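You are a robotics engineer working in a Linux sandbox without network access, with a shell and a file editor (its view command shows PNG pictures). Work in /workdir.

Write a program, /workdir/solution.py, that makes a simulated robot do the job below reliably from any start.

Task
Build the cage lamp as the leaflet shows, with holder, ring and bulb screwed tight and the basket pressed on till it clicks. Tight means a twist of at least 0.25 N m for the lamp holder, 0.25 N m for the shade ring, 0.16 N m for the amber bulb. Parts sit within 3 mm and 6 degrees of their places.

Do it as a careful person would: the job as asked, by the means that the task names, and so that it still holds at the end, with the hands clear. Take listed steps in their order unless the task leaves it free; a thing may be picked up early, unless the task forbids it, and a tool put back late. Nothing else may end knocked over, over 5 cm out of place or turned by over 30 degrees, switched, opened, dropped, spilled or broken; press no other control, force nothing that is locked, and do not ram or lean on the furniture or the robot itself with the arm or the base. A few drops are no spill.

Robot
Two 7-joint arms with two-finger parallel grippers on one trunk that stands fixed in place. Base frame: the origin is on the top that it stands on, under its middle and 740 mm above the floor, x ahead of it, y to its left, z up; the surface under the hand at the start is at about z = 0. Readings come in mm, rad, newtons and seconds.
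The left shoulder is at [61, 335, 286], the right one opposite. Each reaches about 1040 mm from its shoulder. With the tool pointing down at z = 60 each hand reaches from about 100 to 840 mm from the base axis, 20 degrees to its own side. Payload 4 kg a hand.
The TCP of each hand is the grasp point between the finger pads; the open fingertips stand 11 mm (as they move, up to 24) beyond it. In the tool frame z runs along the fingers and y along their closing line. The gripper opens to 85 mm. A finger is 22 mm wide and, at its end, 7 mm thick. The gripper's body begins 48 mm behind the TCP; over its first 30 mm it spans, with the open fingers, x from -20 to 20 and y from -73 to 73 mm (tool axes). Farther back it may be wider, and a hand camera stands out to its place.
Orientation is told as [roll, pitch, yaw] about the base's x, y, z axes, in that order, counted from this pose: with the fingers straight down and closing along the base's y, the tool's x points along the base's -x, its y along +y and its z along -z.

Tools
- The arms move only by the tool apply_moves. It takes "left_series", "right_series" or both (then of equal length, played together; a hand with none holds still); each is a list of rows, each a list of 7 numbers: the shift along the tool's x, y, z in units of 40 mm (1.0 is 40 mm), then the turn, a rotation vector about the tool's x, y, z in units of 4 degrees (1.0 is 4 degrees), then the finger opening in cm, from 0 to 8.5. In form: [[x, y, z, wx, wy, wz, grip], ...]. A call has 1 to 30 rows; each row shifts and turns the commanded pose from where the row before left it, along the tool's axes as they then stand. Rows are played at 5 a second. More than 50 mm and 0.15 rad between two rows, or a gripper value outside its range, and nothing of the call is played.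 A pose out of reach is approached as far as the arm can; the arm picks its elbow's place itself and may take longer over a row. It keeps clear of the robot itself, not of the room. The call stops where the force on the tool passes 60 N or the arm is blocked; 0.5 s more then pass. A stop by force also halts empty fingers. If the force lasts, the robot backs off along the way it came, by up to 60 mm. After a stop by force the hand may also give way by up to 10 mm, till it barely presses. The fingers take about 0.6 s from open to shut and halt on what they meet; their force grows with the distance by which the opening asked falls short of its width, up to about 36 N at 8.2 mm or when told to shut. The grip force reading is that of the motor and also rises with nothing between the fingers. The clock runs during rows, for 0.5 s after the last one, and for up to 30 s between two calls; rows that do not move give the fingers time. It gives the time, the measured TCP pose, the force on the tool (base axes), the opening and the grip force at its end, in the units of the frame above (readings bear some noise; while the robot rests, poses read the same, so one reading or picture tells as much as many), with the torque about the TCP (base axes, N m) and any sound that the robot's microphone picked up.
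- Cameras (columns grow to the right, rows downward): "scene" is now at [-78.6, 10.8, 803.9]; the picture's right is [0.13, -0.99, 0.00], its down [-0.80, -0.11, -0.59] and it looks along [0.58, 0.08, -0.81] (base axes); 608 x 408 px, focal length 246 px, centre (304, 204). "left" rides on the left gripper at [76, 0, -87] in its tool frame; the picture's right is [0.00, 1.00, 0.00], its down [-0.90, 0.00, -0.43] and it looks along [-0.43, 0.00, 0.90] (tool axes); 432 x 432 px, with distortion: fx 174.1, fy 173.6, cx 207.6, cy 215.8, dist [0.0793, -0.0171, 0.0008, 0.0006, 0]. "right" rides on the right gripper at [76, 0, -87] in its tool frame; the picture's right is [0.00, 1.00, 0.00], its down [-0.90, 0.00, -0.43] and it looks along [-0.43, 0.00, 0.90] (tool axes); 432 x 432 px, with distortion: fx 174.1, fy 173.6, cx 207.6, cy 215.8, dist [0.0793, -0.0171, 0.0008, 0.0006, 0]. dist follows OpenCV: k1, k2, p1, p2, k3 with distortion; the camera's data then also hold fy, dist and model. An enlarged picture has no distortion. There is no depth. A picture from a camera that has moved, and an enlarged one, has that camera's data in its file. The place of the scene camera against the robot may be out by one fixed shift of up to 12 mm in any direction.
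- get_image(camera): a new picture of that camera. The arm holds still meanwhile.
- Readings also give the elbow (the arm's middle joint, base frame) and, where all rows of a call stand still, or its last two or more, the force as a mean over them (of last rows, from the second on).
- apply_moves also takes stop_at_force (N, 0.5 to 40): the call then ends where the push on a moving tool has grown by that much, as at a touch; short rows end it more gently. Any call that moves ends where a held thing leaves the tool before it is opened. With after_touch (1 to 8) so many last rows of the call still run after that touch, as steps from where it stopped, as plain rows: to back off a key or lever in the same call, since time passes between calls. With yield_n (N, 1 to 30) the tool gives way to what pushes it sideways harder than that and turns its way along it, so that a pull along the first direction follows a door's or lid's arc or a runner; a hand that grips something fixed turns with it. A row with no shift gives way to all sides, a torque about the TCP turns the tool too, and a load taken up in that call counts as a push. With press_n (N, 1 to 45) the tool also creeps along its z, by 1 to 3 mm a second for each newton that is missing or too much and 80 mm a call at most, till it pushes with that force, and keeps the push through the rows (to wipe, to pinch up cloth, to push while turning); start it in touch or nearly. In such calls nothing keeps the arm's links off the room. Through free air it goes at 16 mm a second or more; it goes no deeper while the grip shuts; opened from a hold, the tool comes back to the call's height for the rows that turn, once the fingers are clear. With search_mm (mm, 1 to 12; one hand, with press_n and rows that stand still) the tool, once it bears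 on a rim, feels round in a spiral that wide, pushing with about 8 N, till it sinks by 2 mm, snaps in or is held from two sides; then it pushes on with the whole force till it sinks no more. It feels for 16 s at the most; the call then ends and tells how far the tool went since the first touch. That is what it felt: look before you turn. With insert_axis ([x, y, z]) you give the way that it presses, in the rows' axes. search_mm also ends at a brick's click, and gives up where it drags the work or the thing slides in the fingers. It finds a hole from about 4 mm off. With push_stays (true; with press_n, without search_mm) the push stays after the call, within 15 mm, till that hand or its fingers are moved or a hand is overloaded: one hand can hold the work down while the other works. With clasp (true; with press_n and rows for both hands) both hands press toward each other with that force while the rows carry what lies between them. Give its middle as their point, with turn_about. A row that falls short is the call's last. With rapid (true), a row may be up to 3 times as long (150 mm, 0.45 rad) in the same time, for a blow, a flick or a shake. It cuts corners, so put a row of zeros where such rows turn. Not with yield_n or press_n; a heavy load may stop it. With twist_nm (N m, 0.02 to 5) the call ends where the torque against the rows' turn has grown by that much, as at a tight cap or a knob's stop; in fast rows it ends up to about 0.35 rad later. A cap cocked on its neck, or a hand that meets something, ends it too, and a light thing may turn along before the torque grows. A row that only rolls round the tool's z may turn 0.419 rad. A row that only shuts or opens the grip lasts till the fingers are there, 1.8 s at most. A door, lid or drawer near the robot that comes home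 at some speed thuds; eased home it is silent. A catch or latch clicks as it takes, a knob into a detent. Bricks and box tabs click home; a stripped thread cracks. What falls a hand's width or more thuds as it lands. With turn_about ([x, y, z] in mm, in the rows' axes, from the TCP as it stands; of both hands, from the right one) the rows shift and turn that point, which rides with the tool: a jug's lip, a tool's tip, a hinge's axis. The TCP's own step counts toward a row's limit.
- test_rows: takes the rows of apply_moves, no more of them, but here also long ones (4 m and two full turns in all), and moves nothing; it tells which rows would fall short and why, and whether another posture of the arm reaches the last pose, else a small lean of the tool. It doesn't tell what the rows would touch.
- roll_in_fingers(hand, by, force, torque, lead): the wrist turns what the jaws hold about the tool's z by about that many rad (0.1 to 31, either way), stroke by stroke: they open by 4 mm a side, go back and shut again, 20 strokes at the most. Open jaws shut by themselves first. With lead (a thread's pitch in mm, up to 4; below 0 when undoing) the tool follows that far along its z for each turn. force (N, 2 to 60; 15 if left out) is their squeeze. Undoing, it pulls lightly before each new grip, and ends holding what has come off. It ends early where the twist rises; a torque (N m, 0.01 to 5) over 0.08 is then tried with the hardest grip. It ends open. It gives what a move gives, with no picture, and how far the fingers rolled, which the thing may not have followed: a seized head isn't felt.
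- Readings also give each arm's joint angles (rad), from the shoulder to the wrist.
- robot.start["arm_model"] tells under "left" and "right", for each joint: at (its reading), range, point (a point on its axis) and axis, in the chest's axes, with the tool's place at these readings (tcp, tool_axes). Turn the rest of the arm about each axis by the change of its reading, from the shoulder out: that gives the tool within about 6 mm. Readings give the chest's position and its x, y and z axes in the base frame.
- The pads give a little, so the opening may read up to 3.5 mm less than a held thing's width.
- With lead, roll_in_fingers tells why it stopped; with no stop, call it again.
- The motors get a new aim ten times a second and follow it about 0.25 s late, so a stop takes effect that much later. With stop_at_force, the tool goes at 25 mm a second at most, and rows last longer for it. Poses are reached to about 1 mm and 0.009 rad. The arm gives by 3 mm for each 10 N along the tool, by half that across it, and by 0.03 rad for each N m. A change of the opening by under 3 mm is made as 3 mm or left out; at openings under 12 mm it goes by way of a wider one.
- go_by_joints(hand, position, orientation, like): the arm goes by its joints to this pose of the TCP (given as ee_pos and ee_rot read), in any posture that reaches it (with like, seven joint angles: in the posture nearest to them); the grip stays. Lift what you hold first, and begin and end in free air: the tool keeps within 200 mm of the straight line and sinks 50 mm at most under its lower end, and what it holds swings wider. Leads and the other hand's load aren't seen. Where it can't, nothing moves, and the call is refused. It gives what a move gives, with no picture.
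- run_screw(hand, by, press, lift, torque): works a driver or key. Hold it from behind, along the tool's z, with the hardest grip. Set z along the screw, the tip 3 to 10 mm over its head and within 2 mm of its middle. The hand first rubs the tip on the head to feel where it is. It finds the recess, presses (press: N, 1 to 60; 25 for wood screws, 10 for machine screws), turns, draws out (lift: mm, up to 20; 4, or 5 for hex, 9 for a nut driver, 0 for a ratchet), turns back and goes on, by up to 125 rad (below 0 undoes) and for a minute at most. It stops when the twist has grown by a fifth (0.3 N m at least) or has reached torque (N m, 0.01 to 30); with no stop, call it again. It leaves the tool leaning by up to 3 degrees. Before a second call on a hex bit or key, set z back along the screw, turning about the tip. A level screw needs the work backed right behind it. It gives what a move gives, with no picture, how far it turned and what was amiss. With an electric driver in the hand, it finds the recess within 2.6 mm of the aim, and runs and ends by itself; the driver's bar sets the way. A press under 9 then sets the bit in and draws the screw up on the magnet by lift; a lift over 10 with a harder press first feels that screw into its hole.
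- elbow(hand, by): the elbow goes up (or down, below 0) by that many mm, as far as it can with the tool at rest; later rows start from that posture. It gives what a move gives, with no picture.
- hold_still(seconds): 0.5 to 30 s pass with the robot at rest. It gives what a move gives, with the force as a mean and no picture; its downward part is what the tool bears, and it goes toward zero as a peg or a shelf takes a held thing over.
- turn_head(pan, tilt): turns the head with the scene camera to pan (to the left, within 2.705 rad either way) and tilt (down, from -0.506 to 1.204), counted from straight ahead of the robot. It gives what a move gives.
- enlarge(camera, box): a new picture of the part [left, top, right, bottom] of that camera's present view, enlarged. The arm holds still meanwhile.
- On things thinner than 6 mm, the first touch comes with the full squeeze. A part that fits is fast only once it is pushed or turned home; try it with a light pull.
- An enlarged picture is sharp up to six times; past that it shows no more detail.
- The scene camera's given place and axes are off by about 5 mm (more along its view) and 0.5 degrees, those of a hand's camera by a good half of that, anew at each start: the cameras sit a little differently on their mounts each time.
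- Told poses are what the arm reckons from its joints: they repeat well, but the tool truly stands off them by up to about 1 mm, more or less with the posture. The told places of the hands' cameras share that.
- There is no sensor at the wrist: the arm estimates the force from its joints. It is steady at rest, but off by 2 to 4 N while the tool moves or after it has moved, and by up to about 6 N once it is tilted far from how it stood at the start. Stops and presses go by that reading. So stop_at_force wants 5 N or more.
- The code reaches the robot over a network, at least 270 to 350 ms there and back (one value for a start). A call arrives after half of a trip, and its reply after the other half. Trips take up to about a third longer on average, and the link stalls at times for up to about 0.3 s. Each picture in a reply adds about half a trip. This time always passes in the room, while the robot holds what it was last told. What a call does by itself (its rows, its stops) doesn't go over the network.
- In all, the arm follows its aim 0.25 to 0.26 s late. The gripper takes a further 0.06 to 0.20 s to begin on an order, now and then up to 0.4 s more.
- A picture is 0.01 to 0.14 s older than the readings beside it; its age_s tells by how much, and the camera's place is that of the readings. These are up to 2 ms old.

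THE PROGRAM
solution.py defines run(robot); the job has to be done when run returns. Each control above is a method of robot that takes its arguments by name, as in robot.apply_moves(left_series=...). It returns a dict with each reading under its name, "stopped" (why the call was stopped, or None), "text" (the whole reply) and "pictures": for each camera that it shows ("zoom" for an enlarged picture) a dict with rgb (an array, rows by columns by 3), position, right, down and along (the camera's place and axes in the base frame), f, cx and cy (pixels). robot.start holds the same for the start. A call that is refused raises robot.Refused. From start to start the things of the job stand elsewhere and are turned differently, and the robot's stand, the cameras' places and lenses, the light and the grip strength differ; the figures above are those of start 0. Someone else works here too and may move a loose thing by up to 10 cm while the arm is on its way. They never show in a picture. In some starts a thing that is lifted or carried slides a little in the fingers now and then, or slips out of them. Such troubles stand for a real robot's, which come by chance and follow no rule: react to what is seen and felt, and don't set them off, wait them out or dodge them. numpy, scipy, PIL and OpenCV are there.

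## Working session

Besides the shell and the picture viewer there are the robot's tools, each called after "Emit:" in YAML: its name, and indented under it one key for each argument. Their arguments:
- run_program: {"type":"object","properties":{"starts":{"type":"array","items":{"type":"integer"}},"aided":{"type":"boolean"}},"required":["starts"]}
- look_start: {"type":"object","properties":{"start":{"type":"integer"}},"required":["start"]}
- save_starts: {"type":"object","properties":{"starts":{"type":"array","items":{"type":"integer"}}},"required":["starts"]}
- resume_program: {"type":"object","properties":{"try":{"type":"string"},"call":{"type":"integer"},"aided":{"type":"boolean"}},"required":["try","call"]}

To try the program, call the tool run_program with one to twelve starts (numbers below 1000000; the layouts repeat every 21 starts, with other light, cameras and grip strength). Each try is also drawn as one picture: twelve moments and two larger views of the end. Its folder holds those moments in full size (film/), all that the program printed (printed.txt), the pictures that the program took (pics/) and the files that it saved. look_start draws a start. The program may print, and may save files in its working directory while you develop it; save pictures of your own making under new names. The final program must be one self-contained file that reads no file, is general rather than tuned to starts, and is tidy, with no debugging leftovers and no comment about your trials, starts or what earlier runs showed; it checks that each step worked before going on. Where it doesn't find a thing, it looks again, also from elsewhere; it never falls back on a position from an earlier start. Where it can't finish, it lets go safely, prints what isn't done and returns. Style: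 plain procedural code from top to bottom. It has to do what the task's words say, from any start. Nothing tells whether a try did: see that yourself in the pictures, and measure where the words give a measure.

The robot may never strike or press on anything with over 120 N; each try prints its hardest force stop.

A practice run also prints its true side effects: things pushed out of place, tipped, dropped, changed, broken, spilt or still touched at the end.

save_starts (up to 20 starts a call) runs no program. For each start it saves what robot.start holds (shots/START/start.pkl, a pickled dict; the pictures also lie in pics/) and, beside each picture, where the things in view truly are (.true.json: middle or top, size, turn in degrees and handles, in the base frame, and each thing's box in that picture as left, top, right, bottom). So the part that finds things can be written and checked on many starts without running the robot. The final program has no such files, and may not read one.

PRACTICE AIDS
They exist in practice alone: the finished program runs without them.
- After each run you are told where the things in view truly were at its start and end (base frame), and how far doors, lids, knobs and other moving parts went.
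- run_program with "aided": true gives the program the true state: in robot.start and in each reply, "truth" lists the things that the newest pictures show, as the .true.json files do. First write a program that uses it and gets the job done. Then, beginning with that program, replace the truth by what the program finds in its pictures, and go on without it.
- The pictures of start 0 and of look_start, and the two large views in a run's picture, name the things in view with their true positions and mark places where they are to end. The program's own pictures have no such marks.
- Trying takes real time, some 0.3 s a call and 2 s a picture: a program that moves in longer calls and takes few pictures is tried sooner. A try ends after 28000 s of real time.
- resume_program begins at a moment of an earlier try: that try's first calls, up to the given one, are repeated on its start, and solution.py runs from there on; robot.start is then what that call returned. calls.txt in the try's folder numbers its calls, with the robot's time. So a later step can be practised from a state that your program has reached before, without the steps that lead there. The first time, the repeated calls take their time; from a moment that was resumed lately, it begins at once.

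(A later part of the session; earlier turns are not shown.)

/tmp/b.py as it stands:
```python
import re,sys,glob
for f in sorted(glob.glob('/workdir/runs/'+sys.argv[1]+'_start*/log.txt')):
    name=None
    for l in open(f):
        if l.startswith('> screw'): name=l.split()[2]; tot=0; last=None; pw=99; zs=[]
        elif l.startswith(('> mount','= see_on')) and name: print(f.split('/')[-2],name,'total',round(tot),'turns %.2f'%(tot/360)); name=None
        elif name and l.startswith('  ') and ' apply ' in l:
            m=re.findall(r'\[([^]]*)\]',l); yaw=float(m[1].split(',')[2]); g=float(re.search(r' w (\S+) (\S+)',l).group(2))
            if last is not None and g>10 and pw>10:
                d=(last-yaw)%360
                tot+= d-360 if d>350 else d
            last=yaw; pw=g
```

```bash
cd /workdir && cat dev/p4.py
```

```text
# ---------------------------------------------------------------- knowing where things are

def note(name, pose):
    """Keep a thing's pose, and with a board's those of the pegs or the nest on it."""
    W["poses"][name] = pose
    fittings = {"stem board": {"1 peg": 80, "2 peg": 10, "3 peg": -70}, "bulb board": {"nest": 70}}
    for fitting, x in fittings.get(name, {}).items():
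        W["poses"][fitting] = place(pose, (x, -115, BOARD_TOP)), np.eye(3)


def remoteness(name, point):
    """How much less a find counts for lying far from where the thing was last, or else from the boards."""
    if name in W["last"]:
        return 0.4 * ramp(np.linalg.norm(point - W["last"][name]), 120, 450)
    boards = [distance(other, pose, point) for other, pose in W["poses"].items() if kind(other) == "board"]
    return 0.4 * ramp(min(boards, default=0), 100, 400)


def find(view, name, centre, reach):
    """The likeliest place of a thing in a wide picture as (match, pose), leaving out those where it proved not to be."""
    found = [(value - remoteness(name, pose[0]), pose) for (value, pose), *_ in search(view, name, centre, reach, 5)
             if all(np.linalg.norm(middle(name, pose) - point) > 30 for point in W["not at"].get(name, ()))]
    return max(found, key=lambda f: f[0], default=(0.0, None))


def survey_table():
    """Find the base, the leaflet, the boards and the parts in the head's picture."""
    view, centre = scene_view(), np.array([480.0, 0, 0])
    for name in ("lamp", "leaflet"):
        value, pose = find(view, name, centre, 560)
        if value < 0.3:
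            raise Trouble(f"the {name} is not to be seen")
        note(name, nudge(view, name, pose, 8)[1])
    note("lamp", with_screws(view, W["poses"]["lamp"]) or W["poses"]["lamp"])
    boards = [nudge(view, "board", found[0][1], 10)[1] for found in search(view, "board", centre, 560, 2)]
    for name, pose in zip(("stem board", "bulb board"), sorted(boards, key=lambda pose: pose[0][1])):
        note(name, pose)
    for name in ("crown", "basket", "holder", "bulb", "ring", "cup", "stem"):
        value, pose = find(view, name, centre, 560)
        if value > 0.3:
            note(name, pose)


def seek(name):
    """Look all over for a thing whose place is not known: from the head, then with the hands."""
    park()
    value, pose = find(scene_view(), name, np.array([480.0, 0, 0]), 560)
    points = [np.array([x, y, 0.0]) for x in (550, 300, 800) for y in (-300, 0, 300)]
    points.sort(key=lambda point: np.linalg.norm(point - W["last"].get(name, point)))
    for point in points:
        hand, view_pose = plan_look(point, 400) if value < 0.4 else (None, None)
        if hand:
            travel(hand, view_pose)
            value, pose = find(hand_view(hand), name, point, 260)
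    if value < 0.4:
        W["not at"][name] = []
        raise Trouble(f"the {name} is nowhere to be seen")
    note(name, pose)


def update_neighbours(view, name):
    """Set right the poses of the things around a part, as far as a wide picture shows them."""
    for other, pose in list(W["poses"].items()):
        if other in (name, "leaflet", "nest") or kind(other) == "peg":
            continue
        if distance(other, pose, middle(name, W["poses"][name])) > 150:
            continue
        points = place(pose, template(other, local(pose, view["eye"][0]))[0])
        if sample(view["clear"], project(view, points)).mean() > 0.5:
            value, better = nudge(view, other, pose, 10)
            if value < 0.25 and other in STEPS:
                value, better = find(view, other, pose[0], 130)
            if value > 0.4 and other != "lamp":
                note(other, better)


def locate(hand, name):
    """Measure a loose part from where the hand is, also if it lies on something; tells whether it was found."""
    wide, known = hand_view(hand), W["poses"][name]
    update_neighbours(wide, name)
    centre, best = middle(name, known), (0.0, None)
    for aloft in (False, True):
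        heights = np.arange(40, lamp_top() + 70, 25) if aloft else ()
        finds = [pose for (value, pose), *_ in search(wide, name, centre, 150, 3, heights) if value > 0.25]
        for guess in finds[:2] if aloft else [known] + finds:
            if best[0] < (0.8 if aloft else 0.95):
                close = hand_view(hand, middle(name, guess), W["shapes"][name]["size"] * 1.15 + 10)
                quality, pose = measure(close, name, guess, aloft)
                best = max(best, (quality - 0.12 * aloft, pose), key=lambda result: result[0])
        if best[0] > 0.8:
            break
    if best[0] > 0.68:
        note(name, best[1])
        W["last"][name] = middle(name, best[1])
    return best[0] > 0.68


def look_over(name):
    """Measure a part from above, from up to three sides; if it is not there, forget that place."""
    point, tried = middle(name, W["poses"][name]), []
    for away in (250, 300, 350):
        hand, pose = plan_look(point, away, tried)
        if hand:
            tried.append(pose)
            grip(hand, 70)
            travel(hand, pose)
            if locate(hand, name):
                return True
    W["not at"].setdefault(name, []).append(point)
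    W["last"].setdefault(name, point)
    del W["poses"][name]
    return False


def lamp_view(hand, point, half, cover):
    """A picture in which a part, given as its name and pose, is marked as hiding the lamp."""
    view = hand_view(hand, point, half)
    for loop in W["shapes"][cover[0]]["loops"] if cover else ():
        if loop[:, 0].max() < 60:
            hide(view, rim_points(*cover, loop + [1.5, 0]))
    return view


def locate_lamp(hand, cover=None, doubt=0.0):
    """Measure where the lamp stands, with so much doubt of its height; returns the picture and the pose seen in it."""
    size = W["shapes"]["lamp"]["corners"][:, 0].max() * 1.15 + 14
    for wider in (False, True):
        pose = W["poses"]["lamp"]
        if wider:
            value, found = find(lamp_view(hand, None, 0, cover), "lamp", pose[0], 150)
            pose = found[0] if found else pose[0], pose[1]
        view = lamp_view(hand, middle("lamp", pose), size, cover)
        share, pose = max((fit(view, "lamp", start, [4, 4, doubt, 0, 0, 0], reach=7)
                           for start in (pose, nudge(view, "lamp", pose, 14)[1])), key=lambda result: result[0])
        if share > 0.35:
            pose = with_screws(view, pose) or pose
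            note("lamp", (pose[0] * [1, 1, 0], pose[1]))
            return view, pose
    raise Trouble("the lamp is not where it stood")


def calibrate(hand):
    """Find how the hand's camera sits on its mount, from views of the bare base from all around."""
    views, out = [], on_lamp(0)[0] - W["arm"][hand]["point"][1]
    for step, (x, z) in enumerate([(0, 110), (70, 200), (-50, 130)] * 4):
        axes = about_z(np.arctan2(out[1], out[0]) + np.radians(30 + 60 * step)) @ DOWN_TOOL
        pose = on_lamp(42)[0] - axes @ [x, 0, z], axes
        if hand_gaps(pose[0][None], axes[None], hand_points(85))[0] < 20:
            continue
        try:
            travel(hand, pose)
        except Trouble:
            continue
        if hand not in W["table"]:
            hand_view(hand)
        before = on_lamp(0)[0]
        view, seen = locate_lamp(hand, doubt=5)
        if np.linalg.norm(on_lamp(0)[0] - before) > 14:
            views.clear()
        views.append((view["told"], local(view["eye"], seen[0] + 42 * UP)))
        if len(views) == 6:
            break

    def errors(x):
        misses = [local(compose(told, (x[:3], turn(x[3:6]))), np.r_[x[6:], 42]) - point for told, point in views]
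        weighed = [miss - 0.7 * (miss @ unit(point)) * unit(point) for miss, (_, point) in zip(misses, views)]
        return np.r_[np.ravel(weighed) / 0.4, x[:3] / 3, x[3:6] / 0.005]

    x = least_squares(errors, np.r_[np.zeros(6), W["poses"]["lamp"][0][:2]], loss="soft_l1", f_scale=2).x
    W["mount"][hand] = x[:3], turn(x[3:6])
    note("lamp", (np.r_[x[6:], 0], W["poses"]["lamp"][1]))


def see_in_hand(hand, name, held):
    """The pose in the hand of a part that is thought to be held like this; None if it isn't seen there."""
    now = tool(hand)
    expected = compose(now, held)
    view = hand_view(hand, middle(name, expected), W["shapes"][name]["size"] * 1.1 + 8)
    pads = place(now, UP * 15)
    spins = [turn(now[1][:, 1] * a) for a in np.radians([0, -8, 8, -16, 16, -25, 25])]
    poses = [(pads + spin @ (expected[0] - pads), spin @ expected[1]) for spin in spins]
    shifts = grid(np.zeros(3), 18, 1.5)[:, [0, 2, 1]] @ now[1].T
    table = scores(view, name, poses, shifts) - 0.004 * np.linalg.norm(shifts, axis=1)
    results = [fit(view, name, expected, [2, 1.5, 0.7, 0.01, 0.015, 0.02 * (name == "crown")], now[1])]
    for i in np.argsort(-table.max(1))[:3]:
        results.append(fit(view, name, (poses[i][0] + shifts[table[i].argmax()], poses[i][1]),
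                           [3, 1.5, 4, 0.01, 0.1, 0.02 * (name == "crown")], now[1]))
    values = [share + 0.5 * scores(view, name, [pose], np.zeros((1, 3)))[0, 0] for share, pose in results]
    surprises = [0.4 * angle_between(pose[1], expected[1]) for _, pose in results]
    best = int(np.argmax(np.array(values) - surprises + [0.08, 0, 0, 0]))
    return compose(inverse(now), results[best][1]) if values[best] > 0.55 else None


# ---------------------------------------------------------------- handling

def approach(name, shunned):
    """Bring a hand to stand just behind a grip on a part that it has measured from there; returns the plan."""
    measured, seen_by = False, None
    for _ in range(12):
        if name not in W["poses"]:
            seek(name)
            measured, seen_by = look_over(name), None
            continue
        plan = plan_take(name, GRIPS[name], shunned)
        if not measured and (not plan or plan[1][1][2, 2] > -0.9):
            measured = look_over(name)
            continue
        plan = plan or (name in SPARE_GRIPS and plan_take(name, SPARE_GRIPS[name], shunned))
        if not plan:
            break
        hand, (position, axes), wide = plan[:3]
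        hover = position - BACK * axes[:, 2], axes
        grip(hand, wide)
        if seen_by == hand and is_near(hover, tool(hand), 35, 0.3):
            line(hand, *hover)
            W["not at"][name] = []
            return plan
        travel(hand, hover)
        measured = locate(hand, name)
        seen_by = hand if measured else None
        if not measured:
            shunned.append(plan[1])
            measured = look_over(name)
    raise Trouble(f"no way was found to take the {name}")


def take(name):
    """Look at a part, take it, and lift it gently; returns the hand."""
    shunned = W["shunned"].setdefault(name, [])
    hand, pose, wide, width, held = approach(name, shunned)
    line(hand, pose[0] - 45 * pose[1][:, 2])
    feel(hand, pose[0])
    short = np.linalg.norm(tool(hand)[0] - pose[0])
    held = see_in_hand(hand, name, compose(inverse(tool(hand)), compose(pose, held)))
    if short > 4 or held is None:
        shunned.append(pose)
        raise Trouble(f"the fingers did not get around the {name}")
    grip(hand, 0)
    if abs(opening(hand) - width) > 3 or opening(hand) < 1.5:
        shunned.append(pose)
        grip(hand, wide)
        raise Trouble(f"the fingers did not close on the {name} as they should")
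    W["held"], W["width"], W["taken from"] = (name, held), width, (pose, wide)
    del W["poses"][name]
    line(hand, W["aim"][hand][0] + 20 * UP, speed=14)
    line(hand, W["aim"][hand][0] + 40 * UP, speed=40)
    check_hold(hand)
    return hand


def check_hold(hand):
    """Look at how the part now sits in the fingers."""
    name, held = W["held"]
    W["held"] = name, see_in_hand(hand, name, held) or held


def let_go(hand, width):
    """Open the fingers where the part rests, and draw them back."""
    name, held = W["held"]
    W["held"], W["poses"][name], W["last"][name] = None, compose(tool(hand), held), tool(hand)[0]
    grip(hand, width)
    back_off(hand)


def set_down(hand):
    """Set what the hand holds on a free place."""
    pose, width = plan_rest(hand, *W["held"]) or W["taken from"]
    travel(hand, (pose[0] + 50 * UP, pose[1]))
    feel(hand, pose[0] - 12 * UP, 5)
    let_go(hand, width)


def underside(hand):
    return place(tool(hand), W["held"][1][0])[2]


def over_lamp(hand, height):
    """The tool's pose that has the held part upright over the lamp at a height, turned as little as can be."""
    name, held = W["held"]
    now = compose(W["aim"][hand], held)
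    if name in SPOKES:
        target = min(turns(name, goal_on_lamp(name, height)), key=lambda pose: angle_between(pose[1], now[1]))
    else:
        target = on_lamp(height)[0], Rot.align_vectors([UP], [now[1][:, 2]])[0].as_matrix() @ now[1]
    return compose(target, inverse(held))


def put_on(hand):
    """Lower the held part onto the lamp till it rests where it should; returns the opening that frees it there.

    Returns None if the part cannot go on as it is held.
    """
    name, held = W["held"]
    (entry, rest, _), top, lean = STEPS[name], clear_height(), np.degrees(np.arccos(-held[1][2, 2]))
    if not may_go_on(name, W["width"], lean):
        return None
    blind, lifted = lean > 65, False
    if blind:  # leaning so far, the hand will hide the lamp from its own camera
        go_over_lamp([top + 70], hands=[hand])
        locate_lamp(hand, (name, compose(tool(hand), held)))
    options = rate_on_lamp([hand], name, [held])
    if not options:
        return None
    _, _, _, pose, width = options[0]
    travel(hand, (pose[0] + UP * (top - rest), pose[1]))
    for aside in np.array([(0, 0, 0)] * 3 + [(1.3, 0, 0), (-1.3, 0, 0), (0, 1.3, 0), (0, -1.3, 0)]):
        check_hold(hand)
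        try:
            view = blind or locate_lamp(hand, (name, compose(tool(hand), W["held"][1])))[0]
        except Trouble:
            if lifted and feel(hand, W["aim"][hand][0] - UP * (top - rest + 10)):
                return width  # the part had caught, and the lamp had come up with it
            raise
        if name == "basket":
            W["spokes"] = W["poses"]["lamp"][1].T @ with_spokes(view, "crown", on_lamp(STEPS["crown"][2]))[1]
        hover = over_lamp(hand, top)
        if np.linalg.norm(hover[0] - W["aim"][hand][0]) > 15:
            travel(hand, hover)
            continue
        line(hand, hover[0] + aside, hover[1])
        line(hand, over_lamp(hand, entry + 5)[0] + aside, speed=40)
        if feel(hand, over_lamp(hand, rest - 8)[0] + aside) and abs(underside(hand) - rest) < 3.3:
            return width
        line(hand, W["aim"][hand][0] + UP * (top - underside(hand)), speed=25)
        lifted = True
    raise Trouble(f"the {name} would not go on")


def see_on_lamp(hand, name, height):
    """Whether the hand's camera sees a part upright on the lamp at about a height."""
    locate_lamp(hand, (name, on_lamp(height)))
    part, below = W["shapes"][name], moved(W["shapes"]["lamp"]["outlines"], -height)
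    both = make_shape(below + part["outlines"], [])
    W["shapes"]["seated"] = dict(part, skin=both["skin"], paint=both["paint"])
    view = hand_view(hand, middle(name, on_lamp(height)), part["size"] * 1.15 + 10)
    share, pose = fit(view, "seated", on_lamp(height), [1, 1, 3, 0.04, 0.04, 0], reach=7)
    return share > (0.3 if name == "ring" else 0.45) and abs(pose[0][2] - height - 1) < 4.5 and tilt(pose) < 0.1


def is_on_lamp(name, height):
    """Look whether a part is on the lamp at about a height: from where the hand is, then from other sides."""
    for spin in (0.0, 2.1, 2.1):
        hand = W["busy"]
        if spin or not hand or tool(hand)[1][2, 2] > -0.9:
            hand = go_over_lamp([height + 2 * W["shapes"][name]["middle"][2] + 70], spin)
        if see_on_lamp(hand, name, height):
            return True
    return False


def roll_room(hand):
    """How far the wrist can still roll clockwise, and back."""
    axes, frame = [values[0] for values in chain(hand, joints(hand))[1::2]]
    q = joints(hand)[6] * np.sign(axes[6] @ frame[:, 2])
    return 2.9 - q, 2.9 + q


def roll(hand, angle, sink=0.0, pause=0, **options):
    """Roll the tool clockwise about its z while it sinks, then rest for some rows; what it grips counts as turned."""
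    (position, axes), before = W["aim"][hand], tool(hand)
    count = max(int(np.ceil(abs(angle) / (0.3 if angle > 0 else 0.4))), 1)
    shares = np.r_[np.arange(1, count + 1) / count, np.ones(pause)]
    reply = play(hand, [(position - UP * sink * s, axes @ about_z(angle * s)) for s in shares], **options)
    if W["grip"][hand] == 0:
        W["turned"] += (heading(compose(inverse(before), tool(hand))) + 0.5) % (2 * np.pi) - 0.5
    return reply


def tighten(hand, name):
    """Turn the part on in small steps, with the lamp pressed onto the top; tells whether it became tight.

    The twist is felt at rest after each step. One reading is too rough to go by, so their excess is summed up.
    """
    seat, _, wanted, proof = THREADS[name]
    line(hand, W["aim"][hand][0] - 4 * UP, speed=15)
    felt, excess = [], 0.0
    while len(felt) < 60 and roll_room(hand)[0] > 0.05:
        felt.append(roll(hand, 0.03, pause=2)[hand + "_moment"][2])
        excess = max(excess + felt[-1] - np.clip(np.mean(felt[:8]), 0, 0.12) - wanted, 0)
        if excess > proof and W["turned"] > 2 * np.pi * seat + 0.06:
            return True
    return False


def screw_height(name, more=0.0):
    """The height of a screwed part's underside, as far as it has been turned and so much more."""
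    return np.interp(W["turned"] + more, [0, 2 * np.pi * THREADS[name][0]], STEPS[name][1:])


def screw(name):
    """Turn a part that rests on its thread home, stroke by stroke, and tighten it."""
    width, (seat, tips, _, _), facet = GRIPS[name][0], THREADS[name], np.pi / 6
    height = tips + finger_reach(width)
    hand = go_over_lamp([height + 70, height])
    grip(hand, width + 20)
    locate_lamp(hand, (name, on_lamp(screw_height(name))))
    position = on_lamp(height)[0]
    line(hand, position + 70 * UP)
    line(hand, position + 40 * UP)
    if feel(hand, position) and tool(hand)[0][2] > height + 2:
        raise Trouble(f"the fingers did not get around the {name} on the lamp")
    for _ in range(12):
        grip(hand, width + 10)
        W["aim"][hand] = tool(hand)
        line(hand, position, about_z(heading(compose(tool(hand), (0 * UP, DOWN_TOOL)))) @ DOWN_TOOL)
        roll(hand, -(roll_room(hand)[1] // facet) * facet)
        grip(hand, 0)
        if abs(opening(hand) - width) > 4:
            raise Trouble(f"the fingers did not close on the {name} on the lamp")
        line(hand, position - 4 * UP)
        room, free = roll_room(hand)[0], 2 * np.pi * seat - 0.6 - W["turned"]
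        last = 0 <= free < room - 1.5
        angle = free if last else min(room - 0.4, free - 0.2 if free > 0 else room - 1.5)
        stopped = roll(hand, angle, screw_height(name) - screw_height(name, angle), twist_nm=0.4)["stopped"]
        tight = (stopped or last) and tighten(hand, name)
        grip(hand, width + 10)
        line(hand, position)
        if tight:
            return back_off(hand)
    raise Trouble(f"the {name} turns without getting tight")


def press_home(hand):
    """Press the basket down till it clicks."""
    position, axes = W["aim"][hand]
    for depth in range(4, 32, 3):
        reply = play(hand, [(position - depth * UP, axes)])
        if "snap" in reply.get("heard", "") or "click" in reply.get("heard", ""):
            return line(hand, position - 2 * UP)
        if reply["stopped"] or reply[hand + "_wrist_force"][2] > 38:
            break
    line(hand, position)
    raise Trouble("the basket did not click")


def add_to_lamp(name):
    """Count a part that is in its place as a piece of the lamp."""
    lamp, part, height = W["shapes"]["lamp"], W["shapes"][name], STEPS[name][2]
    W["shapes"]["lamp"] = make_shape(lamp["outlines"] + moved(part["outlines"], height),
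                                     lamp["wires"] + [np.add(wire, [0, height]) for wire in part["wires"]])
    W["poses"].pop(name, None)


def begin(robot):
    """Take in the robot's make, and take both hands up and aside."""
    start = robot.start
    W.update({"robot": robot, "now": start, "held": None, "busy": None, "poses": {}, "table": {}, "not at": {},
              "last": {}, "shunned": {}, "turned": 0.0, "spokes": about_z(0.04), "arm": {}, "aim": {}, "grip": {},
              "lens": {}, "parked": {}})
    W["shapes"] = {name: make_shape(outlines, [SPOKES[name]] if name in SPOKES else [])
                   for name, outlines in PROFILES.items()}
    W["mount"] = {camera: (np.zeros(3), np.eye(3)) for camera in HANDS + ("scene",)}
    for hand in HANDS:
        arm = {key: np.array(value, float) for key, value in start["arm_model"][hand].items()}
        W["arm"][hand] = dict(arm, axis=unit(arm["axis"]), chest=np.array(start["chest position"], float))
        W["aim"][hand], W["grip"][hand] = tool(hand), 85.0
        view = make_view(hand, start["pictures"][hand])
        W["lens"][hand] = dict(f=view["f"], centre=view["centre"], dist=start["pictures"][hand]["dist"],
                               pose=compose(inverse(tool(hand)), view["told"]))
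        W["parked"][hand] = postures(hand, *[part[None] for part in parking_pose(hand)])[0][0]


def clear_view():
    for hand in HANDS:
        line(hand, np.r_[W["aim"][hand][0][:2], 390.0])
        swing(hand, W["parked"][hand], parking_pose(hand))
    call("turn_head", pan=0.0, tilt=0.95)


def build(name):
    """Take a part and put it on; if it cannot go on as it is held, set it down better and take it again."""
    for _ in range(5):
        hand = take(name)
        width = put_on(hand)
        if width:
            if name == "basket":
                press_home(hand)
            return let_go(hand, width)
        set_down(hand)
    raise Trouble(f"the {name} could not be turned the right way up")


def get_clear():
    """Set down what is held; or, if the fingers are at something, open them and draw back."""
    hand = W["busy"]
    if hand:
        W["aim"][hand] = position, axes = tool(hand)
        if W["held"]:
            line(hand, position + UP * np.clip(clear_height() - underside(hand), 0, 50), speed=25)
            set_down(hand)
        elif hand_gaps(position[None], axes[None], hand_points(max(opening(hand), 10)))[0] < 25:
            grip(hand, max(opening(hand) + 10, W["grip"][hand]))
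            back_off(hand)


def mount(name):
    """Bring a part to its place on the lamp, trying again when something goes wrong."""
    placed = False
    for attempt in range(10):
        try:
            if attempt:
                get_clear()
            if not placed:
                build(name)
                placed, W["turned"] = True, 0.0
            if not is_on_lamp(name, screw_height(name) if name in THREADS else STEPS[name][2]) and not W["turned"]:
                placed = False
                W["poses"].pop(name, None)
                raise Trouble(f"the {name} is not on the lamp")
            if name in THREADS:
                screw(name)
                if not is_on_lamp(name, STEPS[name][2]):
                    raise Trouble(f"the {name} is not screwed home")
            return add_to_lamp(name)
        except Trouble as trouble:
            print(f"Trying again, as {trouble}.")
    raise Trouble(f"the {name} could not be mounted")


def run(robot):
    begin(robot)
    left = list(STEPS)
    try:
        clear_view()
        survey_table()
        for hand in HANDS:
            calibrate(hand)
        while left:
            mount(left[0])
            left.pop(0)
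        print("The lamp is built.")
    except Trouble as trouble:
        print(f"Stopped, as {trouble}. Not mounted: {', '.join(left)}.")
    for _ in range(3):
        try:
            get_clear()
            return park()
        except Trouble as trouble:
            print(f"The hand is not clear yet, as {trouble}.")
```

```bash
cd /workdir && cat dev/tail.py dev/rep.py dev/off.py dev/mock.py; cat /tmp/ed.py; ls /tmp/*.py; ls runs | tail -20
```

```text
# ================================================================ development only
import math, pickle, copy, time, os, traceback
LOG = open('log.txt', 'w', buffering=1)
DEV = dict(n=0, truth={}, rec=None, k=0, depth=0)
TN = {'lamp': 'lamp base', 'stem': 'brass stem', 'cup': 'holder cup', 'holder': 'lamp holder', 'crown': 'cage crown', 'ring': 'shade ring', 'bulb': 'amber bulb', 'basket': 'cage basket', 'leaflet': 'cage lamp leaflet', 'stem board': 'lamp stem board', 'bulb board': 'lamp bulb board'}
def log(*a): print(*a, file=LOG)
def fm(v, d=1): return np.round(np.asarray(v, float), d).tolist()
def ps(name, pose):
    if pose is None: return 'None'
    return 'o%s m%s t%.1f h%.0f' % (fm(pose[0]), fm(middle(name, pose)), np.degrees(tilt(pose)), np.degrees(heading(pose)))
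def ts(*names):
    return ' '.join('TRUE %s %s y%s t%s' % (n, fm(t['centre'], 0), t['yaw'], t['tilt']) for n in names for t in [DEV['truth'].get(TN.get(n))] if t)
_call = call
def call(control, **args):
    DEV['n'] += 1
    try: r = _call(control, **args)
    except Trouble as e:
        log('!!', DEV['n'], control, 'REFUSED', str(e)[:250]); DEV['n'] -= 1; raise
    for t in [t for t in r.get('truth', ()) if 'yaw' in t and 'centre' in t]:
        DEV['truth'][t['name']] = t
        o = DEV.setdefault('last', {}).setdefault(t['name'], t)
        if np.abs(np.subtract(o['centre'], t['centre'])).max() > 3 or abs((o['yaw'] - t['yaw'] + 180) % 360 - 180) > 5.5:
            DEV['last'][t['name']] = t
            if t['name'] != TN.get(DEV.get('part')) and (t['name'] == 'lamp base' or math.dist(t['centre'][:2], DEV['truth'].get('lamp base', t)['centre'][:2]) > 8): log('~ moved', t['name'], o['centre'], o['yaw'], '->', t['centre'], t['yaw'], 't', t['tilt'])
    if r.get('heard'): log('~ heard', r['heard'])
    h = args.get('hand') or ('left' if 'left_series' in args else 'right' if 'right_series' in args else None)
    if h:
        ex = {k: str(v)[:120] for k, v in r.items() if k not in ('stopped', 'text', 't', 'pictures', 'truth', 'chest position', 'chest axes', 'head pan, tilt') and not k.startswith(('left_', 'right_')) and 'joints allow' not in k}
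        log(' ', DEV['n'], 't%.0f' % r['t'], control[:5], h[0], len(args.get(h + '_series', ())) or '', r[h + '_ee_pos'], fm(np.degrees(r[h + '_ee_rot'])), 'F', r[h + '_wrist_force'], 'Mz', r[h + '_moment'][2], 'w', r[h + '_gripper_width'], r[h + '_gripper_force'], fm(r[h + '_joint angles'], 2) if control[:2] == 'go' or len(args.get(h + '_series', ())) > 9 else '', 'E', fm(r[h + '_elbow'], 0), (r['stopped'] or '')[:200 if 'search_mm' in args else 70], ex or '')
    if DEV['rec'] is not None:
        q = {k: v for k, v in r.items() if k not in ('text', 'pictures')}
        if control in ('enlarge', 'get_image'): q['pictures'] = {c: dict(p, rgb=cv2.imencode('.png', p['rgb'])[1]) for c, p in r['pictures'].items()}
        DEV['rec'].append((control, args, q))
    return r
def snapshot():
    d = copy.deepcopy({k: v for k, v in W.items() if k not in ('robot', 'shapes', 'now')})
    d['now'] = {k: v for k, v in W['now'].items() if k not in ('pictures', 'text')}
    d['lamp shape'] = (W['shapes']['lamp']['outlines'], W['shapes']['lamp']['wires'])
    return d
def watch(fname, after=None, record=False, checkpoint=False):
    f = globals()[fname]
    def g(*a, **k):
        mine = record and DEV['rec'] is None
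        if mine: DEV['rec'] = []; snap = snapshot()
        short = [x for x in a if isinstance(x, (str, int, float))]
        if checkpoint: pickle.dump(snapshot(), open('W%04d.pkl' % DEV['n'], 'wb'))
        if not record or checkpoint: log('>', fname, *short, 'call', DEV['n'])
        out = None
        try:
            out = f(*a, **k)
            return out
        except Trouble as e:
            log('!!', fname, e); raise
        finally:
            tag = ''
            if mine:
                DEV['k'] += 1; tag = 'R%03d_%s' % (DEV['k'], fname)
                pickle.dump(dict(fn=fname, args=a, kw=k, W=snap, calls=DEV['rec'], truth=dict(DEV['truth'])), open(tag + '.pkl', 'wb')); DEV['rec'] = None
            if after:
                try: log('=', fname, *short, tag, after(out, *a))
                except Exception as e: log('=', fname, *short, tag, repr(e))
    globals()[fname] = g
watch('survey_table', lambda o: '\n' + '\n'.join('    %s %s %s' % (n, ps(n, p), ts(n)) for n, p in W['poses'].items() if n in TN), True)
watch('locate', lambda o, h, n: '%s %s %s' % (o, ps(n, W['poses'][n]), ts(n)), True)
watch('locate_lamp', lambda o, h, *a: '%s %s' % (o and ps('lamp', o[1]), ts('lamp')), True)
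watch('see_in_hand', lambda o, h, n, held: 'was %s now %s d%.1f world %s %s' % (fm(held[0]), o and fm(o[0]), o and np.degrees(angle_between(o[1], held[1])) or 0, o and ps(n, compose(tool(h), o)), ts(n)), True)
watch('see_on_lamp', lambda o, h, n, z: '%s %.2f %s %s' % (o, DEV['fit'][0], ps(n, DEV['fit'][1]), ts(n, 'lamp')), True)
watch('measure', lambda o, *a: '%.2f %s' % (o[0], ps(a[1], o[1])))
watch('calibrate', lambda o, h: '%s %s' % (fm(W['mount'][h][0]), fm(Rot.from_matrix(W['mount'][h][1]).as_rotvec(degrees=True), 2)))
watch('plan_take', lambda o, n, g, s: o and '%s %s z%s w%d/%d lean%d' % (o[0], fm(o[1][0]), fm(o[1][1][:, 2], 2), o[2], o[3], round(np.degrees(np.arccos(np.clip(-o[4][1][2, 2], -1, 1))))))
for _n in ('mount', 'screw', 'put_on', 'take', 'set_down'): watch(_n, checkpoint=True)
for _n in ('look_over', 'seek', 'press_home', 'get_clear'): watch(_n)
_fit, _mount, _tighten, _put_on, _play = fit, mount, tighten, put_on, play
def fit(*a, **k):
    DEV['fit'] = _fit(*a, **k); return DEV['fit']
def mount(name):
    DEV['part'] = name; return _mount(name)
def put_on(hand):
    o = _put_on(hand); log('= put_on', o, 'underside %.1f' % underside(hand)); return o
def play(hand, poses, *a, **k):
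    r = _play(hand, poses, *a, **k); DEV.setdefault('mz', []).append(r[hand + '_moment'][2]); return r
def tighten(hand, name):
    DEV['mz'] = []; log('> tighten', name, 'turned %.0f' % np.degrees(W['turned']), 'call', DEV['n']); o = _tighten(hand, name)
    log('= tighten', o, 'turned %.0f' % np.degrees(W['turned']), 'call', DEV['n'], 'Fz', W['now'][hand + '_wrist_force'][2], ' '.join('%d' % round(m * 100) for m in DEV['mz'][1:])); return o
def restore(robot, path):
    d = pickle.load(open(path, 'rb')); W.update(d); W.update(robot=robot, now=robot.start); W.setdefault('last', {})
    W['shapes'] = {n: make_shape(o, [SPOKES[n]] if n in SPOKES else []) for n, o in PROFILES.items()}
    W['shapes']['lamp'] = make_shape(*W.pop('lamp shape')); DEV['n'] = int(path[-8:-4])
_seek = seek
def seek(name):
    DEV['seeks'] = DEV.get('seeks', 0) + 1
    if DEV['seeks'] > 3: raise SystemExit('too many seeks')
    return _seek(name)
_run = run
def run(robot):
    try: _run(robot)
    except SystemExit as e: print(e)
    except Exception:
        log(traceback.format_exc()); raise
# offline replay of recorded perception calls
exec(open('/workdir/dev/off.py').read()); exec(open('/workdir/dev/p3.py').read()); exec(open('/workdir/dev/p4.py').read())
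def fm(v, d=1): return np.round(np.asarray(v, float), d).tolist()
def ps(name, pose): return 'None' if pose is None else 'o%s m%s t%.1f h%.0f' % (fm(pose[0]), fm(middle(name, pose)), np.degrees(tilt(pose)), np.degrees(heading(pose)))
Q=[]; VIEWS=[]; _LS={}
def call(control,**a):
    c,args,r=Q.pop(0) if len(Q)>1 else Q[0]
    r=dict(r)
    if 'pictures' in r: r['pictures']={k:dict(p,rgb=cv2.imdecode(p['rgb'],1)) for k,p in r['pictures'].items()}
    if 'left_ee_pos' in r: W['now']=r
    return r
_prep=prepare
def prepare(v,*a):
    v=_prep(v,*a); VIEWS.append(v); return v
def load(path):
    R=pickle.load(open(path,'rb')); W.clear(); W.update(R['W']); W.setdefault('last',{}); W['shapes']=dict(SH); o,w=W.pop('lamp shape')
    n0=len(PROFILES['lamp']); key=len(o)
    if key not in _LS:
        for n in STEPS:
            if len(W['shapes']['lamp']['outlines'])>=len(o): break
            keep=dict(W['poses']); add_to_lamp(n); W['poses']=keep
        _LS[key]=W['shapes']['lamp']
    W['shapes']['lamp']=_LS[key]
    Q[:]=R['calls']; VIEWS.clear(); return R
def T(R,n): return R['truth'].get(NAMES[n])
def C(R,n): return np.array(T(R,n)['centre'],float)
def recs(run,pat='*'): return sorted(glob.glob(f'/workdir/runs/{run}/R[0-9]*_{pat}.pkl'))
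def loadW(path):
    d=pickle.load(open(path,'rb')); W.clear(); W.update(d); W.setdefault('last',{}); W['shapes']=dict(SH); W['shapes']['lamp']=make_shape(*W.pop('lamp shape'))
import pickle,glob,sys,time,json
exec(open('/workdir/dev/p1.py').read()); exec(open('/workdir/dev/p2.py').read())
def fresh():
    W.clear(); W.update(mount={c:(np.zeros(3),np.eye(3)) for c in HANDS+('scene',)},table={},last={},poses={},shapes=SH)
SH={n:make_shape(o,[SPOKES[n]] if n in SPOKES else []) for n,o in PROFILES.items()}
NAMES={'lamp':'lamp base','stem':'brass stem','cup':'holder cup','holder':'lamp holder','crown':'cage crown','ring':'shade ring','bulb':'amber bulb','basket':'cage basket','leaflet':'cage lamp leaflet','stem board':'lamp stem board','bulb board':'lamp bulb board'}
def tile(ims,cols,out='/tmp/m.png'):
    ims=list(ims); h=max(i.shape[0] for i in ims); w=max(i.shape[1] for i in ims)
    M=np.zeros(((len(ims)+cols-1)//cols*h,cols*w,3),np.uint8)
    for k,i in enumerate(ims): M[k//cols*h:k//cols*h+i.shape[0],k%cols*w:k%cols*w+i.shape[1]]=i
    cv2.imwrite(out,M)
def overlay(view,name,pose,im=None,col=(0,255,0)):
    if im is None: im=np.ascontiguousarray(view['rgb'][:,:,::-1]); im[view['clear']==0]=np.minimum(im[view['clear']==0],215)+np.uint8([40,0,0])
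    if pose is None: return im
    if kind(name) in W['shapes']: P,_,S=outline(W['shapes'][kind(name)],local(pose,view['eye'][0]),max(1.0,6*np.linalg.norm(pose[0]-view['eye'][0])/view['f']))
    else: P=template(name,None)[0]; S=np.zeros((len(P),2))
    for u,sd in zip(project(view,place(pose,P)),S):
        if np.abs(u).max()<3000: cv2.circle(im,tuple(np.round(u*16).astype(int)),8,col if sd[0]!=sd[1] else (0,0,255),-1,cv2.LINE_AA,4)
    return im
def maps(view):
    L=view['looks']; cols=np.array([[255,0,0],[255,255,255],[0,0,255],[0,255,255],[0,90,0]],float)
    return np.clip(np.einsum('kij,kc->ijc',L,cols),0,255).astype(np.uint8)
# kinematic dry run of the planner on the 21 layouts
exec(open('/workdir/dev/off.py').read()); exec(open('/workdir/dev/p3.py').read()); exec(open('/workdir/dev/p4.py').read())
def truth(s):
    d={}
    for c in ['scene','left','right']:
        for t in json.load(open(f'/workdir/shots/{s}/pics/000_{c}.true.json'))['things']: d[t['name']]=t
    return d
class Rb:
    class Refused(Exception): pass
    def __init__(self,s):
        self.start=pickle.load(open(f'/workdir/shots/{s}/start.pkl','rb')); self.now={k:v for k,v in self.start.items() if k not in('pictures',)}; self.now['stopped']=None; self.t=0; self.cmd={}
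    def setq(self,h,q):
        _,_,p,R=chain(h,q); self.now=dict(self.now); n=self.now; n[h+'_joint angles']=q; n[h+'_ee_pos']=p[0]; n[h+'_ee_rot']=Rot.from_matrix(R[0]@DOWN_TOOL).as_euler('xyz'); self.cmd[h]=(p[0],R[0])
    def ik(self,h,P,Rt,q):
        lo,hi=W['arm'][h]['range'].T
        for it in range(12):
            pts,axs,p,R=chain(h,q)
            e=np.r_[(P-p[0])/300,Rot.from_matrix(Rt@R[0].T).as_rotvec()]
            if np.linalg.norm(e)<1e-4: break
            J=np.c_[np.cross(axs[0],p[0]-pts[0])/300,axs[0]].T
            q=np.clip(q+J.T@np.linalg.solve(J@J.T+5e-4*np.eye(6),e),lo,hi)
        if np.linalg.norm(e)>0.01: print('   SHORT',h,np.round(e,3),q.round(2))
        return q
    def go_by_joints(self,hand,position,orientation,like):
        q=self.ik(hand,np.array(position),Rot.from_euler('xyz',orientation).as_matrix()@DOWN_TOOL,np.array(like))
        self.t+=np.abs(q-self.now[hand+'_joint angles']).max()/0.33+1; self.setq(hand,q); return self.now
    def turn_head(self,**k): return self.now
    def apply_moves(self,**k):
        h='left' if 'left_series' in k else 'right'; rows=np.array(k[h+'_series']); assert 1<=len(rows)<=30
        p,R=self.cmd.get(h) or tool(h); q=np.array(self.now[h+'_joint angles'])
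        for r in rows:
            assert np.linalg.norm(r[:3])*40<=50 and (np.linalg.norm(r[3:6])*4<=8.59 or (np.abs(r[3:5]).max()<1e-6 and abs(r[5])*4<24)),r
            assert 0<=r[6]<=8.5
            p=p+R@r[:3]*40; R=R@turn(np.radians(r[3:6]*4)); q=self.ik(h,p,R,q)
        self.setq(h,q); self.t+=len(rows)*.2+.9
        self.now[h+'_gripper_width']=max(rows[-1,6]*10,W['gw']-.5 if 'gw' in W else 0)
        self.now[h+'_moment']=[0,0,.6]; self.now['heard']='snap'; self.now['stopped']=None
        return self.now
def true_pose(name,t,sign=1):
    c=np.array(t['centre'],float); y=np.radians(t['yaw'] or 0)
    if name=='lamp': return c*[1,1,0],about_z(y)
    if name=='leaflet' or 'board' in name: return None
    if t['tilt']<3: ax=about_z(y)
    else: ax=about_z(y+sign*np.pi/2)@turn([0,np.radians(t['tilt']),0])
    o=c-ax@SH[name]['middle']
    lo=lowest(name,(o,ax)); 
    if t['tilt']<3 or lo<0: o[2]+=(9 if lo>5 else 0)-lo
    return o,ax
def survey_table():
    T=W['T']
    note('lamp',true_pose('lamp',T[NAMES['lamp']]))
    for n in ('leaflet','stem board','bulb board'):
        t=T[NAMES[n]]; note(n,(np.array(t['centre'])*[1,1,0.],about_z(np.radians(t['yaw']%180))))
    for n in STEPS:
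        if NAMES[n] in T: note(n,true_pose(n,T[NAMES[n]],W['sign']))
        else: print('not in truth',n)
def locate(hand,name): return True
def locate_lamp(hand,*a,**k): return None,None
def with_spokes(v,n,p): return p
def see_in_hand(hand,name,held): return held
def see_on_lamp(hand,name,h): return True
def hand_view(*a): return None
def calibrate(h): pass
def seek(n): raise SystemExit('seek '+n)
def feel(hand,position,force=7):
    if W['held']:
        name,held=W['held']; pose=compose((position,W['aim'][hand][1]),held)
        if np.linalg.norm(pose[0][:2]-W['poses']['lamp'][0][:2])<10: position=position+UP*max(0,STEPS[name][1]-pose[0][2])
        else: position=position+UP*12
    line(hand,position,speed=25,stop_at_force=7); return True
_ap=approach
def approach(*a):
    o=_ap(*a); W['gw']=o[3]; return o
_take=take
def take(name):
    W['cur']=name; t0=time.process_time(); h=_take(name); n,held=W['held']
    out.append('%s:%s%d(w%d,%.0fs)'%(name,h[0],round(np.degrees(np.arccos(np.clip(-held[1][2,2],-1,1)))),W['taken from'][1]-W['width'],time.process_time()-t0)); return h
_sd=set_down
def set_down(h):
    n=W['held'][0]; _sd(h); p=W['poses'][n]; out.append('-> %s t%d'%(p[0].round().astype(int).tolist(),np.degrees(tilt(p))))
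_begin=begin
def dry(s,sign=1):
    global out,begin
    out=[]; W.clear(); r=Rb(s)
    def begin(robot): _begin(robot); W['T']=truth(s); W['sign']=sign
    t0=time.time(); run(r); print(s,sign,'sim %d cpu %d'%(r.t,time.time()-t0),' '.join(out),flush=True)
if __name__=='__main__':
    for a in sys.argv[1:]: dry(abs(int(a)),-1 if a[0]=='-' else 1)
def sub(f,a,b):
    s=open(f).read(); assert s.count(a)==1,(f,a,s.count(a)); open(f,'w').write(s.replace(a,b))
def between(f,a,b,new):
    s=open(f).read(); i=s.index(a); j=s.index(b,i); open(f,'w').write(s[:i]+new+s[j:])
p1,p2,p3,p4=['/workdir/dev/p%d.py'%i for i in (1,2,3,4)]
/tmp/a.py
/tmp/a1.py
/tmp/a2.py
/tmp/a3.py
/tmp/a4.py
/tmp/a5.py
/tmp/a6.py
/tmp/a7.py
/tmp/al.py
/tmp/b.py
/tmp/d.py
/tmp/ds.py
/tmp/ds_show.py
/tmp/e.py
/tmp/e1.py
/tmp/e2.py
/tmp/ed.py
/tmp/ih.py
/tmp/ol.py
/tmp/ol2.py
/tmp/sv.py
/tmp/v.py
/tmp/v2.py
020_start0
021_start0
022_start0
022_start1
022_start12
022_start4
023_start1
024_start1
025_start128
025_start131
025_start132
025_start133
025_start135
025_start136
025_start137
025_start139
025_start142
025_start143
025_start145
025_start146
```

```bash
cd /workdir && cat /tmp/ds.py /tmp/ds_show.py /tmp/sv.py /tmp/ih.py; ls runs/025_start136 | tr '\n' ' '; grep -nE "bulb" runs/025_start136/log.txt | cut -c1-250 | head -30
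```

```text
exec(open('/workdir/dev/rep.py').read())
part=int(sys.argv[1]); out=[]
_m=measure
def measure(view,name,centre,aloft):
    o=_m(view,name,centre,aloft)
    out.append(dict(f=f,k=len(VIEWS)-1,name=name,centre=centre,aloft=aloft,q=o[0],pose=o[1],true=T(R,name),prior=prior,poses=dict(W['poses']))); return o
for f in sorted(glob.glob('/workdir/runs/02[235]*/R*_locate.pkl'))[part::2]:
    R=load(f); prior=W['poses'][R['args'][1]]
    try: locate(*R['args'])
    except Exception as e: print(f,e)
pickle.dump(out,open('/tmp/ds%d.pkl'%part,'wb'))
exec(open('/workdir/dev/rep.py').read()); fresh()
D=sorted(pickle.load(open('/tmp/ds0.pkl','rb'))+pickle.load(open('/tmp/ds1.pkl','rb')),key=lambda d:(d['name'],d['q']))
for n in STEPS:
    good=[];bad=[]
    for d in D:
        if d['name']!=n or d['pose'] is None: continue
        e=np.linalg.norm(middle(n,d['pose'])-d['true']['centre']); dt=abs(np.degrees(tilt(d['pose']))-d['true']['tilt'])
        if n in('ring','stem'): dt=min(dt,abs(180-np.degrees(tilt(d['pose']))-d['true']['tilt']))
        (good if e<4.5 and dt<8 else bad).append('%.2f'%d['q']+('a' if d['aloft'] else '')+('' if e<4.5 and dt<8 or d['q']<0.65 else '(%s e%.0f dt%.0f)'%(d['f'][14:-11],e,dt)))
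    print(n,'good',' '.join(good)); print('    bad',' '.join(bad))
exec(open('/workdir/dev/rep.py').read())
for p in sorted(glob.glob('/workdir/runs/017_*/R001_survey_table.pkl')):
    R=load(p); t0=time.time(); survey_table()
    out=[]
    for n,pose in W['poses'].items():
        if n in NAMES and NAMES[n] in R['truth']:
            t=T(R,n); d=np.linalg.norm((middle(n,pose)-C(R,n))[:2])
            out.append('%s:%.0f'%(n,d)+(' h%.0f/%s'%(np.degrees(heading(pose)),t['yaw']) if n=='lamp' else ''))
    print(p.split('/')[3],' '.join(out),[n for n in STEPS if n not in W['poses']],'%.0fs'%(time.time()-t0),flush=True)
exec(open('/workdir/dev/rep.py').read())
import sys
E=[]
for p in sum([recs(r,'see_in_hand') for r in sys.argv[1:]],[]):
    R=load(p); h,n,held=R['args']
    if not T(R,n): continue
    o=see_in_hand(h,n,held)
    if o is None: print(p[14:],n,'None'); continue
    w=compose(tool(h),o); d=middle(n,w)-C(R,n); t=T(R,n)['tilt']; dt=min(abs(np.degrees(tilt(w))-t),abs(180-np.degrees(tilt(w))-t))
    E.append(np.r_[d,dt])
    if np.linalg.norm(d-[0,0,1.2])>2.2 or dt>2.5: print(p[14:],n,fm(d),round(dt,1),flush=True)
E=np.array(E); print(len(E),fm(np.median(E,0)),fm(E.std(0),2))
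R001_survey_table.pkl R002_locate_lamp.pkl R003_locate_lamp.pkl R004_locate_lamp.pkl R005_locate_lamp.pkl R006_locate_lamp.pkl R007_locate_lamp.pkl R008_locate_lamp.pkl R009_locate_lamp.pkl R010_locate_lamp.pkl R011_locate_lamp.pkl R012_locate_lamp.pkl R013_locate_lamp.pkl R014_locate.pkl R015_see_in_hand.pkl R016_see_in_hand.pkl R017_see_in_hand.pkl R018_locate_lamp.pkl R019_see_on_lamp.pkl R020_locate.pkl R021_see_in_hand.pkl R022_see_in_hand.pkl R023_see_in_hand.pkl R024_locate_lamp.pkl R025_see_on_lamp.pkl R026_locate.pkl R027_see_in_hand.pkl R028_see_in_hand.pkl R029_see_in_hand.pkl R030_locate_lamp.pkl R031_see_on_lamp.pkl R032_locate_lamp.pkl R033_see_on_lamp.pkl R034_locate.pkl R035_see_in_hand.pkl R036_locate.pkl R037_locate.pkl R038_see_in_hand.pkl R039_see_in_hand.pkl R040_see_in_hand.pkl R041_locate_lamp.pkl R042_see_on_lamp.pkl R043_locate.pkl R044_see_in_hand.pkl R045_locate.pkl R046_locate.pkl R047_see_in_hand.pkl R048_see_in_hand.pkl R049_see_in_hand.pkl R050_locate_lamp.pkl R051_see_on_lamp.pkl R052_locate_lamp.pkl R053_see_on_lamp.pkl R054_locate.pkl R055_locate.pkl R056_locate.pkl R057_locate.pkl R058_locate.pkl R059_locate.pkl R060_locate.pkl W0042.pkl W0055.pkl W0066.pkl W0079.pkl W0090.pkl W0102.pkl W0113.pkl W0205.pkl W0216.pkl W0231.pkl W0242.pkl W0255.pkl W0271.pkl W0282.pkl W0356.pkl W0360.pkl W0363.pkl W0366.pkl W0369.pkl W0372.pkl W0375.pkl calls.txt film film.png log.txt pics printed.txt solution.py 9:    bulb board o[698.8, 215.8, 0.0] m[698.8, 215.8, 0.0] t0.0 h49 
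13:    bulb o[888.3, 254.5, 27.1] m[888.3, 205.0, 27.1] t90.0 h-90 TRUE bulb [896.0, 197.0, 32.0] y94.0 t90
312:~ moved amber bulb [896.0, 197.0, 32.0] 94.0 -> [887.0, 196.0, 31.0] -177.0 t 90
314:~ moved amber bulb [887.0, 196.0, 31.0] -177.0 -> [892.0, 204.0, 28.0] 120.0 t 70
435:> mount bulb call 356
436:> take bulb call 356
437:> plan_take bulb call 356
438:= plan_take bulb  None
441:> measure bulb False call 360
442:= measure bulb False  1.32 o[890.6, 251.5, 12.5] m[892.2, 204.7, 28.7] t70.9 h-88
443:= locate left bulb R054_locate True o[890.6, 251.5, 12.5] m[892.2, 204.7, 28.7] t70.9 h-88 TRUE bulb [892.0, 204.0, 28.0] y120.0 t70
444:> plan_take bulb call 360
445:= plan_take bulb  None
446:!! take no way was found to take the bulb
448:> take bulb call 360
449:> plan_take bulb call 360
450:= plan_take bulb  None
452:> measure bulb False call 363
453:= measure bulb False  1.30 o[890.5, 251.5, 12.4] m[892.1, 204.7, 28.6] t70.9 h-88
454:= locate left bulb R055_locate True o[890.5, 251.5, 12.4] m[892.1, 204.7, 28.6] t70.9 h-88 TRUE bulb [892.0, 204.0, 28.0] y120.0 t70
455:> plan_take bulb call 363
456:= plan_take bulb  None
457:!! take no way was found to take the bulb
459:> take bulb call 363
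460:> plan_take bulb call 363
461:= plan_take bulb  None
463:> measure bulb False call 366
464:= measure bulb False  1.29 o[890.5, 251.5, 12.6] m[892.1, 204.7, 28.7] t71.0 h-88
465:= locate left bulb R056_locate True o[890.5, 251.5, 12.6] m[892.1, 204.7, 28.7] t71.0 h-88 TRUE bulb [892.0, 204.0, 28.0] y120.0 t70
466:> plan_take bulb call 366
```

```bash
cd /workdir && ls -t /tmp/a*.py /tmp/b.py /tmp/e.py | head; cat /tmp/a7.py; cat /tmp/a6.py
```

```text
/tmp/a7.py
/tmp/a6.py
/tmp/a1.py
/tmp/a5.py
/tmp/a4.py
/tmp/a3.py
/tmp/a2.py
/tmp/al.py
/tmp/b.py
/tmp/a.py
exec(open('/workdir/dev/rep.py').read())
loadW('/workdir/runs/025_start136/W0360.pkl')
note('bulb board',(np.array([711,209,0.]),about_z(np.radians(50))))
rng=np.random.default_rng(0); name='bulb'
for width,(z0,z1) in ((45,(56,82)),(25,(7.6,26.6))):
  N=40000; lean=np.radians(rng.uniform(20,150,N)); roll=rng.uniform(-1.1,1.1,N)+np.pi*0; z=rng.uniform(z0-8,z1+8,N); d=rng.uniform(-3,11,N)
  s=np.linspace(z0,z1,27)[None]-z[:,None]; back=d[:,None]+s*np.cos(lean)[:,None]; ok=(np.abs(s*np.sin(lean)[:,None])<10)&(back>2.5)
  cont=ok.sum(1)*(z1-z0)/26; k=cont>5; lean,roll,z,d,cont=lean[k],roll[k],z[k],d[k],cont[k]
  P=[];Rr=[]
  for l,r,zz,dd in zip(lean,roll,z,d):
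    axes=turn([0,l,0])*[1,-1,-1]; held=UP*(finger_reach(width)-dd)-axes@[0,0,zz],axes
    b=W['poses']['bulb']; t=compose((b[0],b[1]@about_z(r)),inverse(held))
    if t[1][2,2]>0: t=compose((b[0],b[1]@about_z(r+np.pi)),inverse(held))
    P.append(t[0]);Rr.append(t[1])
  p=np.array(P);R=np.array(Rr)
  g=hand_gaps(p,R,hand_points(width),[name]); k=g>1; p,R,g,lean,roll,z,d,cont=[a[k] for a in (p,R,g,lean,roll,z,d,cont)]
  q,miss=postures('left',np.vstack([p,p-BACK*R[:,:,2],p+60*UP]),np.vstack([R,R,R])); ag=arm_gaps('left',q).reshape(3,-1).min(0)
  k=(miss.reshape(3,-1).max(0)<1)&(ag>0); p,R,g,lean,roll,z,d,cont,ag=[a[k] for a in (p,R,g,lean,roll,z,d,cont,ag)]
  gs=np.array([np.minimum(hand_gaps(p,R,hand_points(width+2*pl),[name]),pl) for pl in (2,3,4,5)]); m=gs.max(0)
  print(width,len(p))
  for i in np.argsort(-m)[:10]: print('  m %.1f play %d lean %.0f roll %.0f z %.0f d %.1f cont %.0f'%(m[i],gs[:,i].argmax()+2,np.degrees(lean[i]),np.degrees(roll[i]),z[i],d[i],cont[i]),fm(R[i,:,2],2),'ag %.0f'%ag[i])
exec(open('/workdir/dev/rep.py').read())
loadW('/workdir/runs/025_start136/W0242.pkl')
print(ps('bulb',W['poses']['bulb']))
for h in (94,-86):
    ax=about_z(np.radians(h))@turn([0,np.pi/2,0]); W['poses']['bulb']=np.array([896,197,31.6])-ax@SH['bulb']['middle'],ax
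    ways=holds('bulb',*GRIPS['bulb'])
    for o in rate(HANDS,'bulb',45,[w[2] for w in ways],turns('bulb',W['poses']['bulb']))[:6]: print(h,'%.1f'%o[0],o[1],ways[o[2]][:2],fm(o[3][0]),fm(o[3][1][:,2],2),o[4])
R=load(recs('025_start136','locate')[4]); print(R['args']); v=hand_view('left'); ims=[v['rgb'][:,:,::-1]]
R=load(recs('025_start136','survey_table')[0]); v=scene_view(); u=project(v,np.array([860,200,20.])).astype(int); ims.append(cv2.resize(v['rgb'][max(u[1]-70,0):u[1]+70,u[0]-100:u[0]+100,::-1],None,fx=3,fy=3))
tile(ims,2)
```

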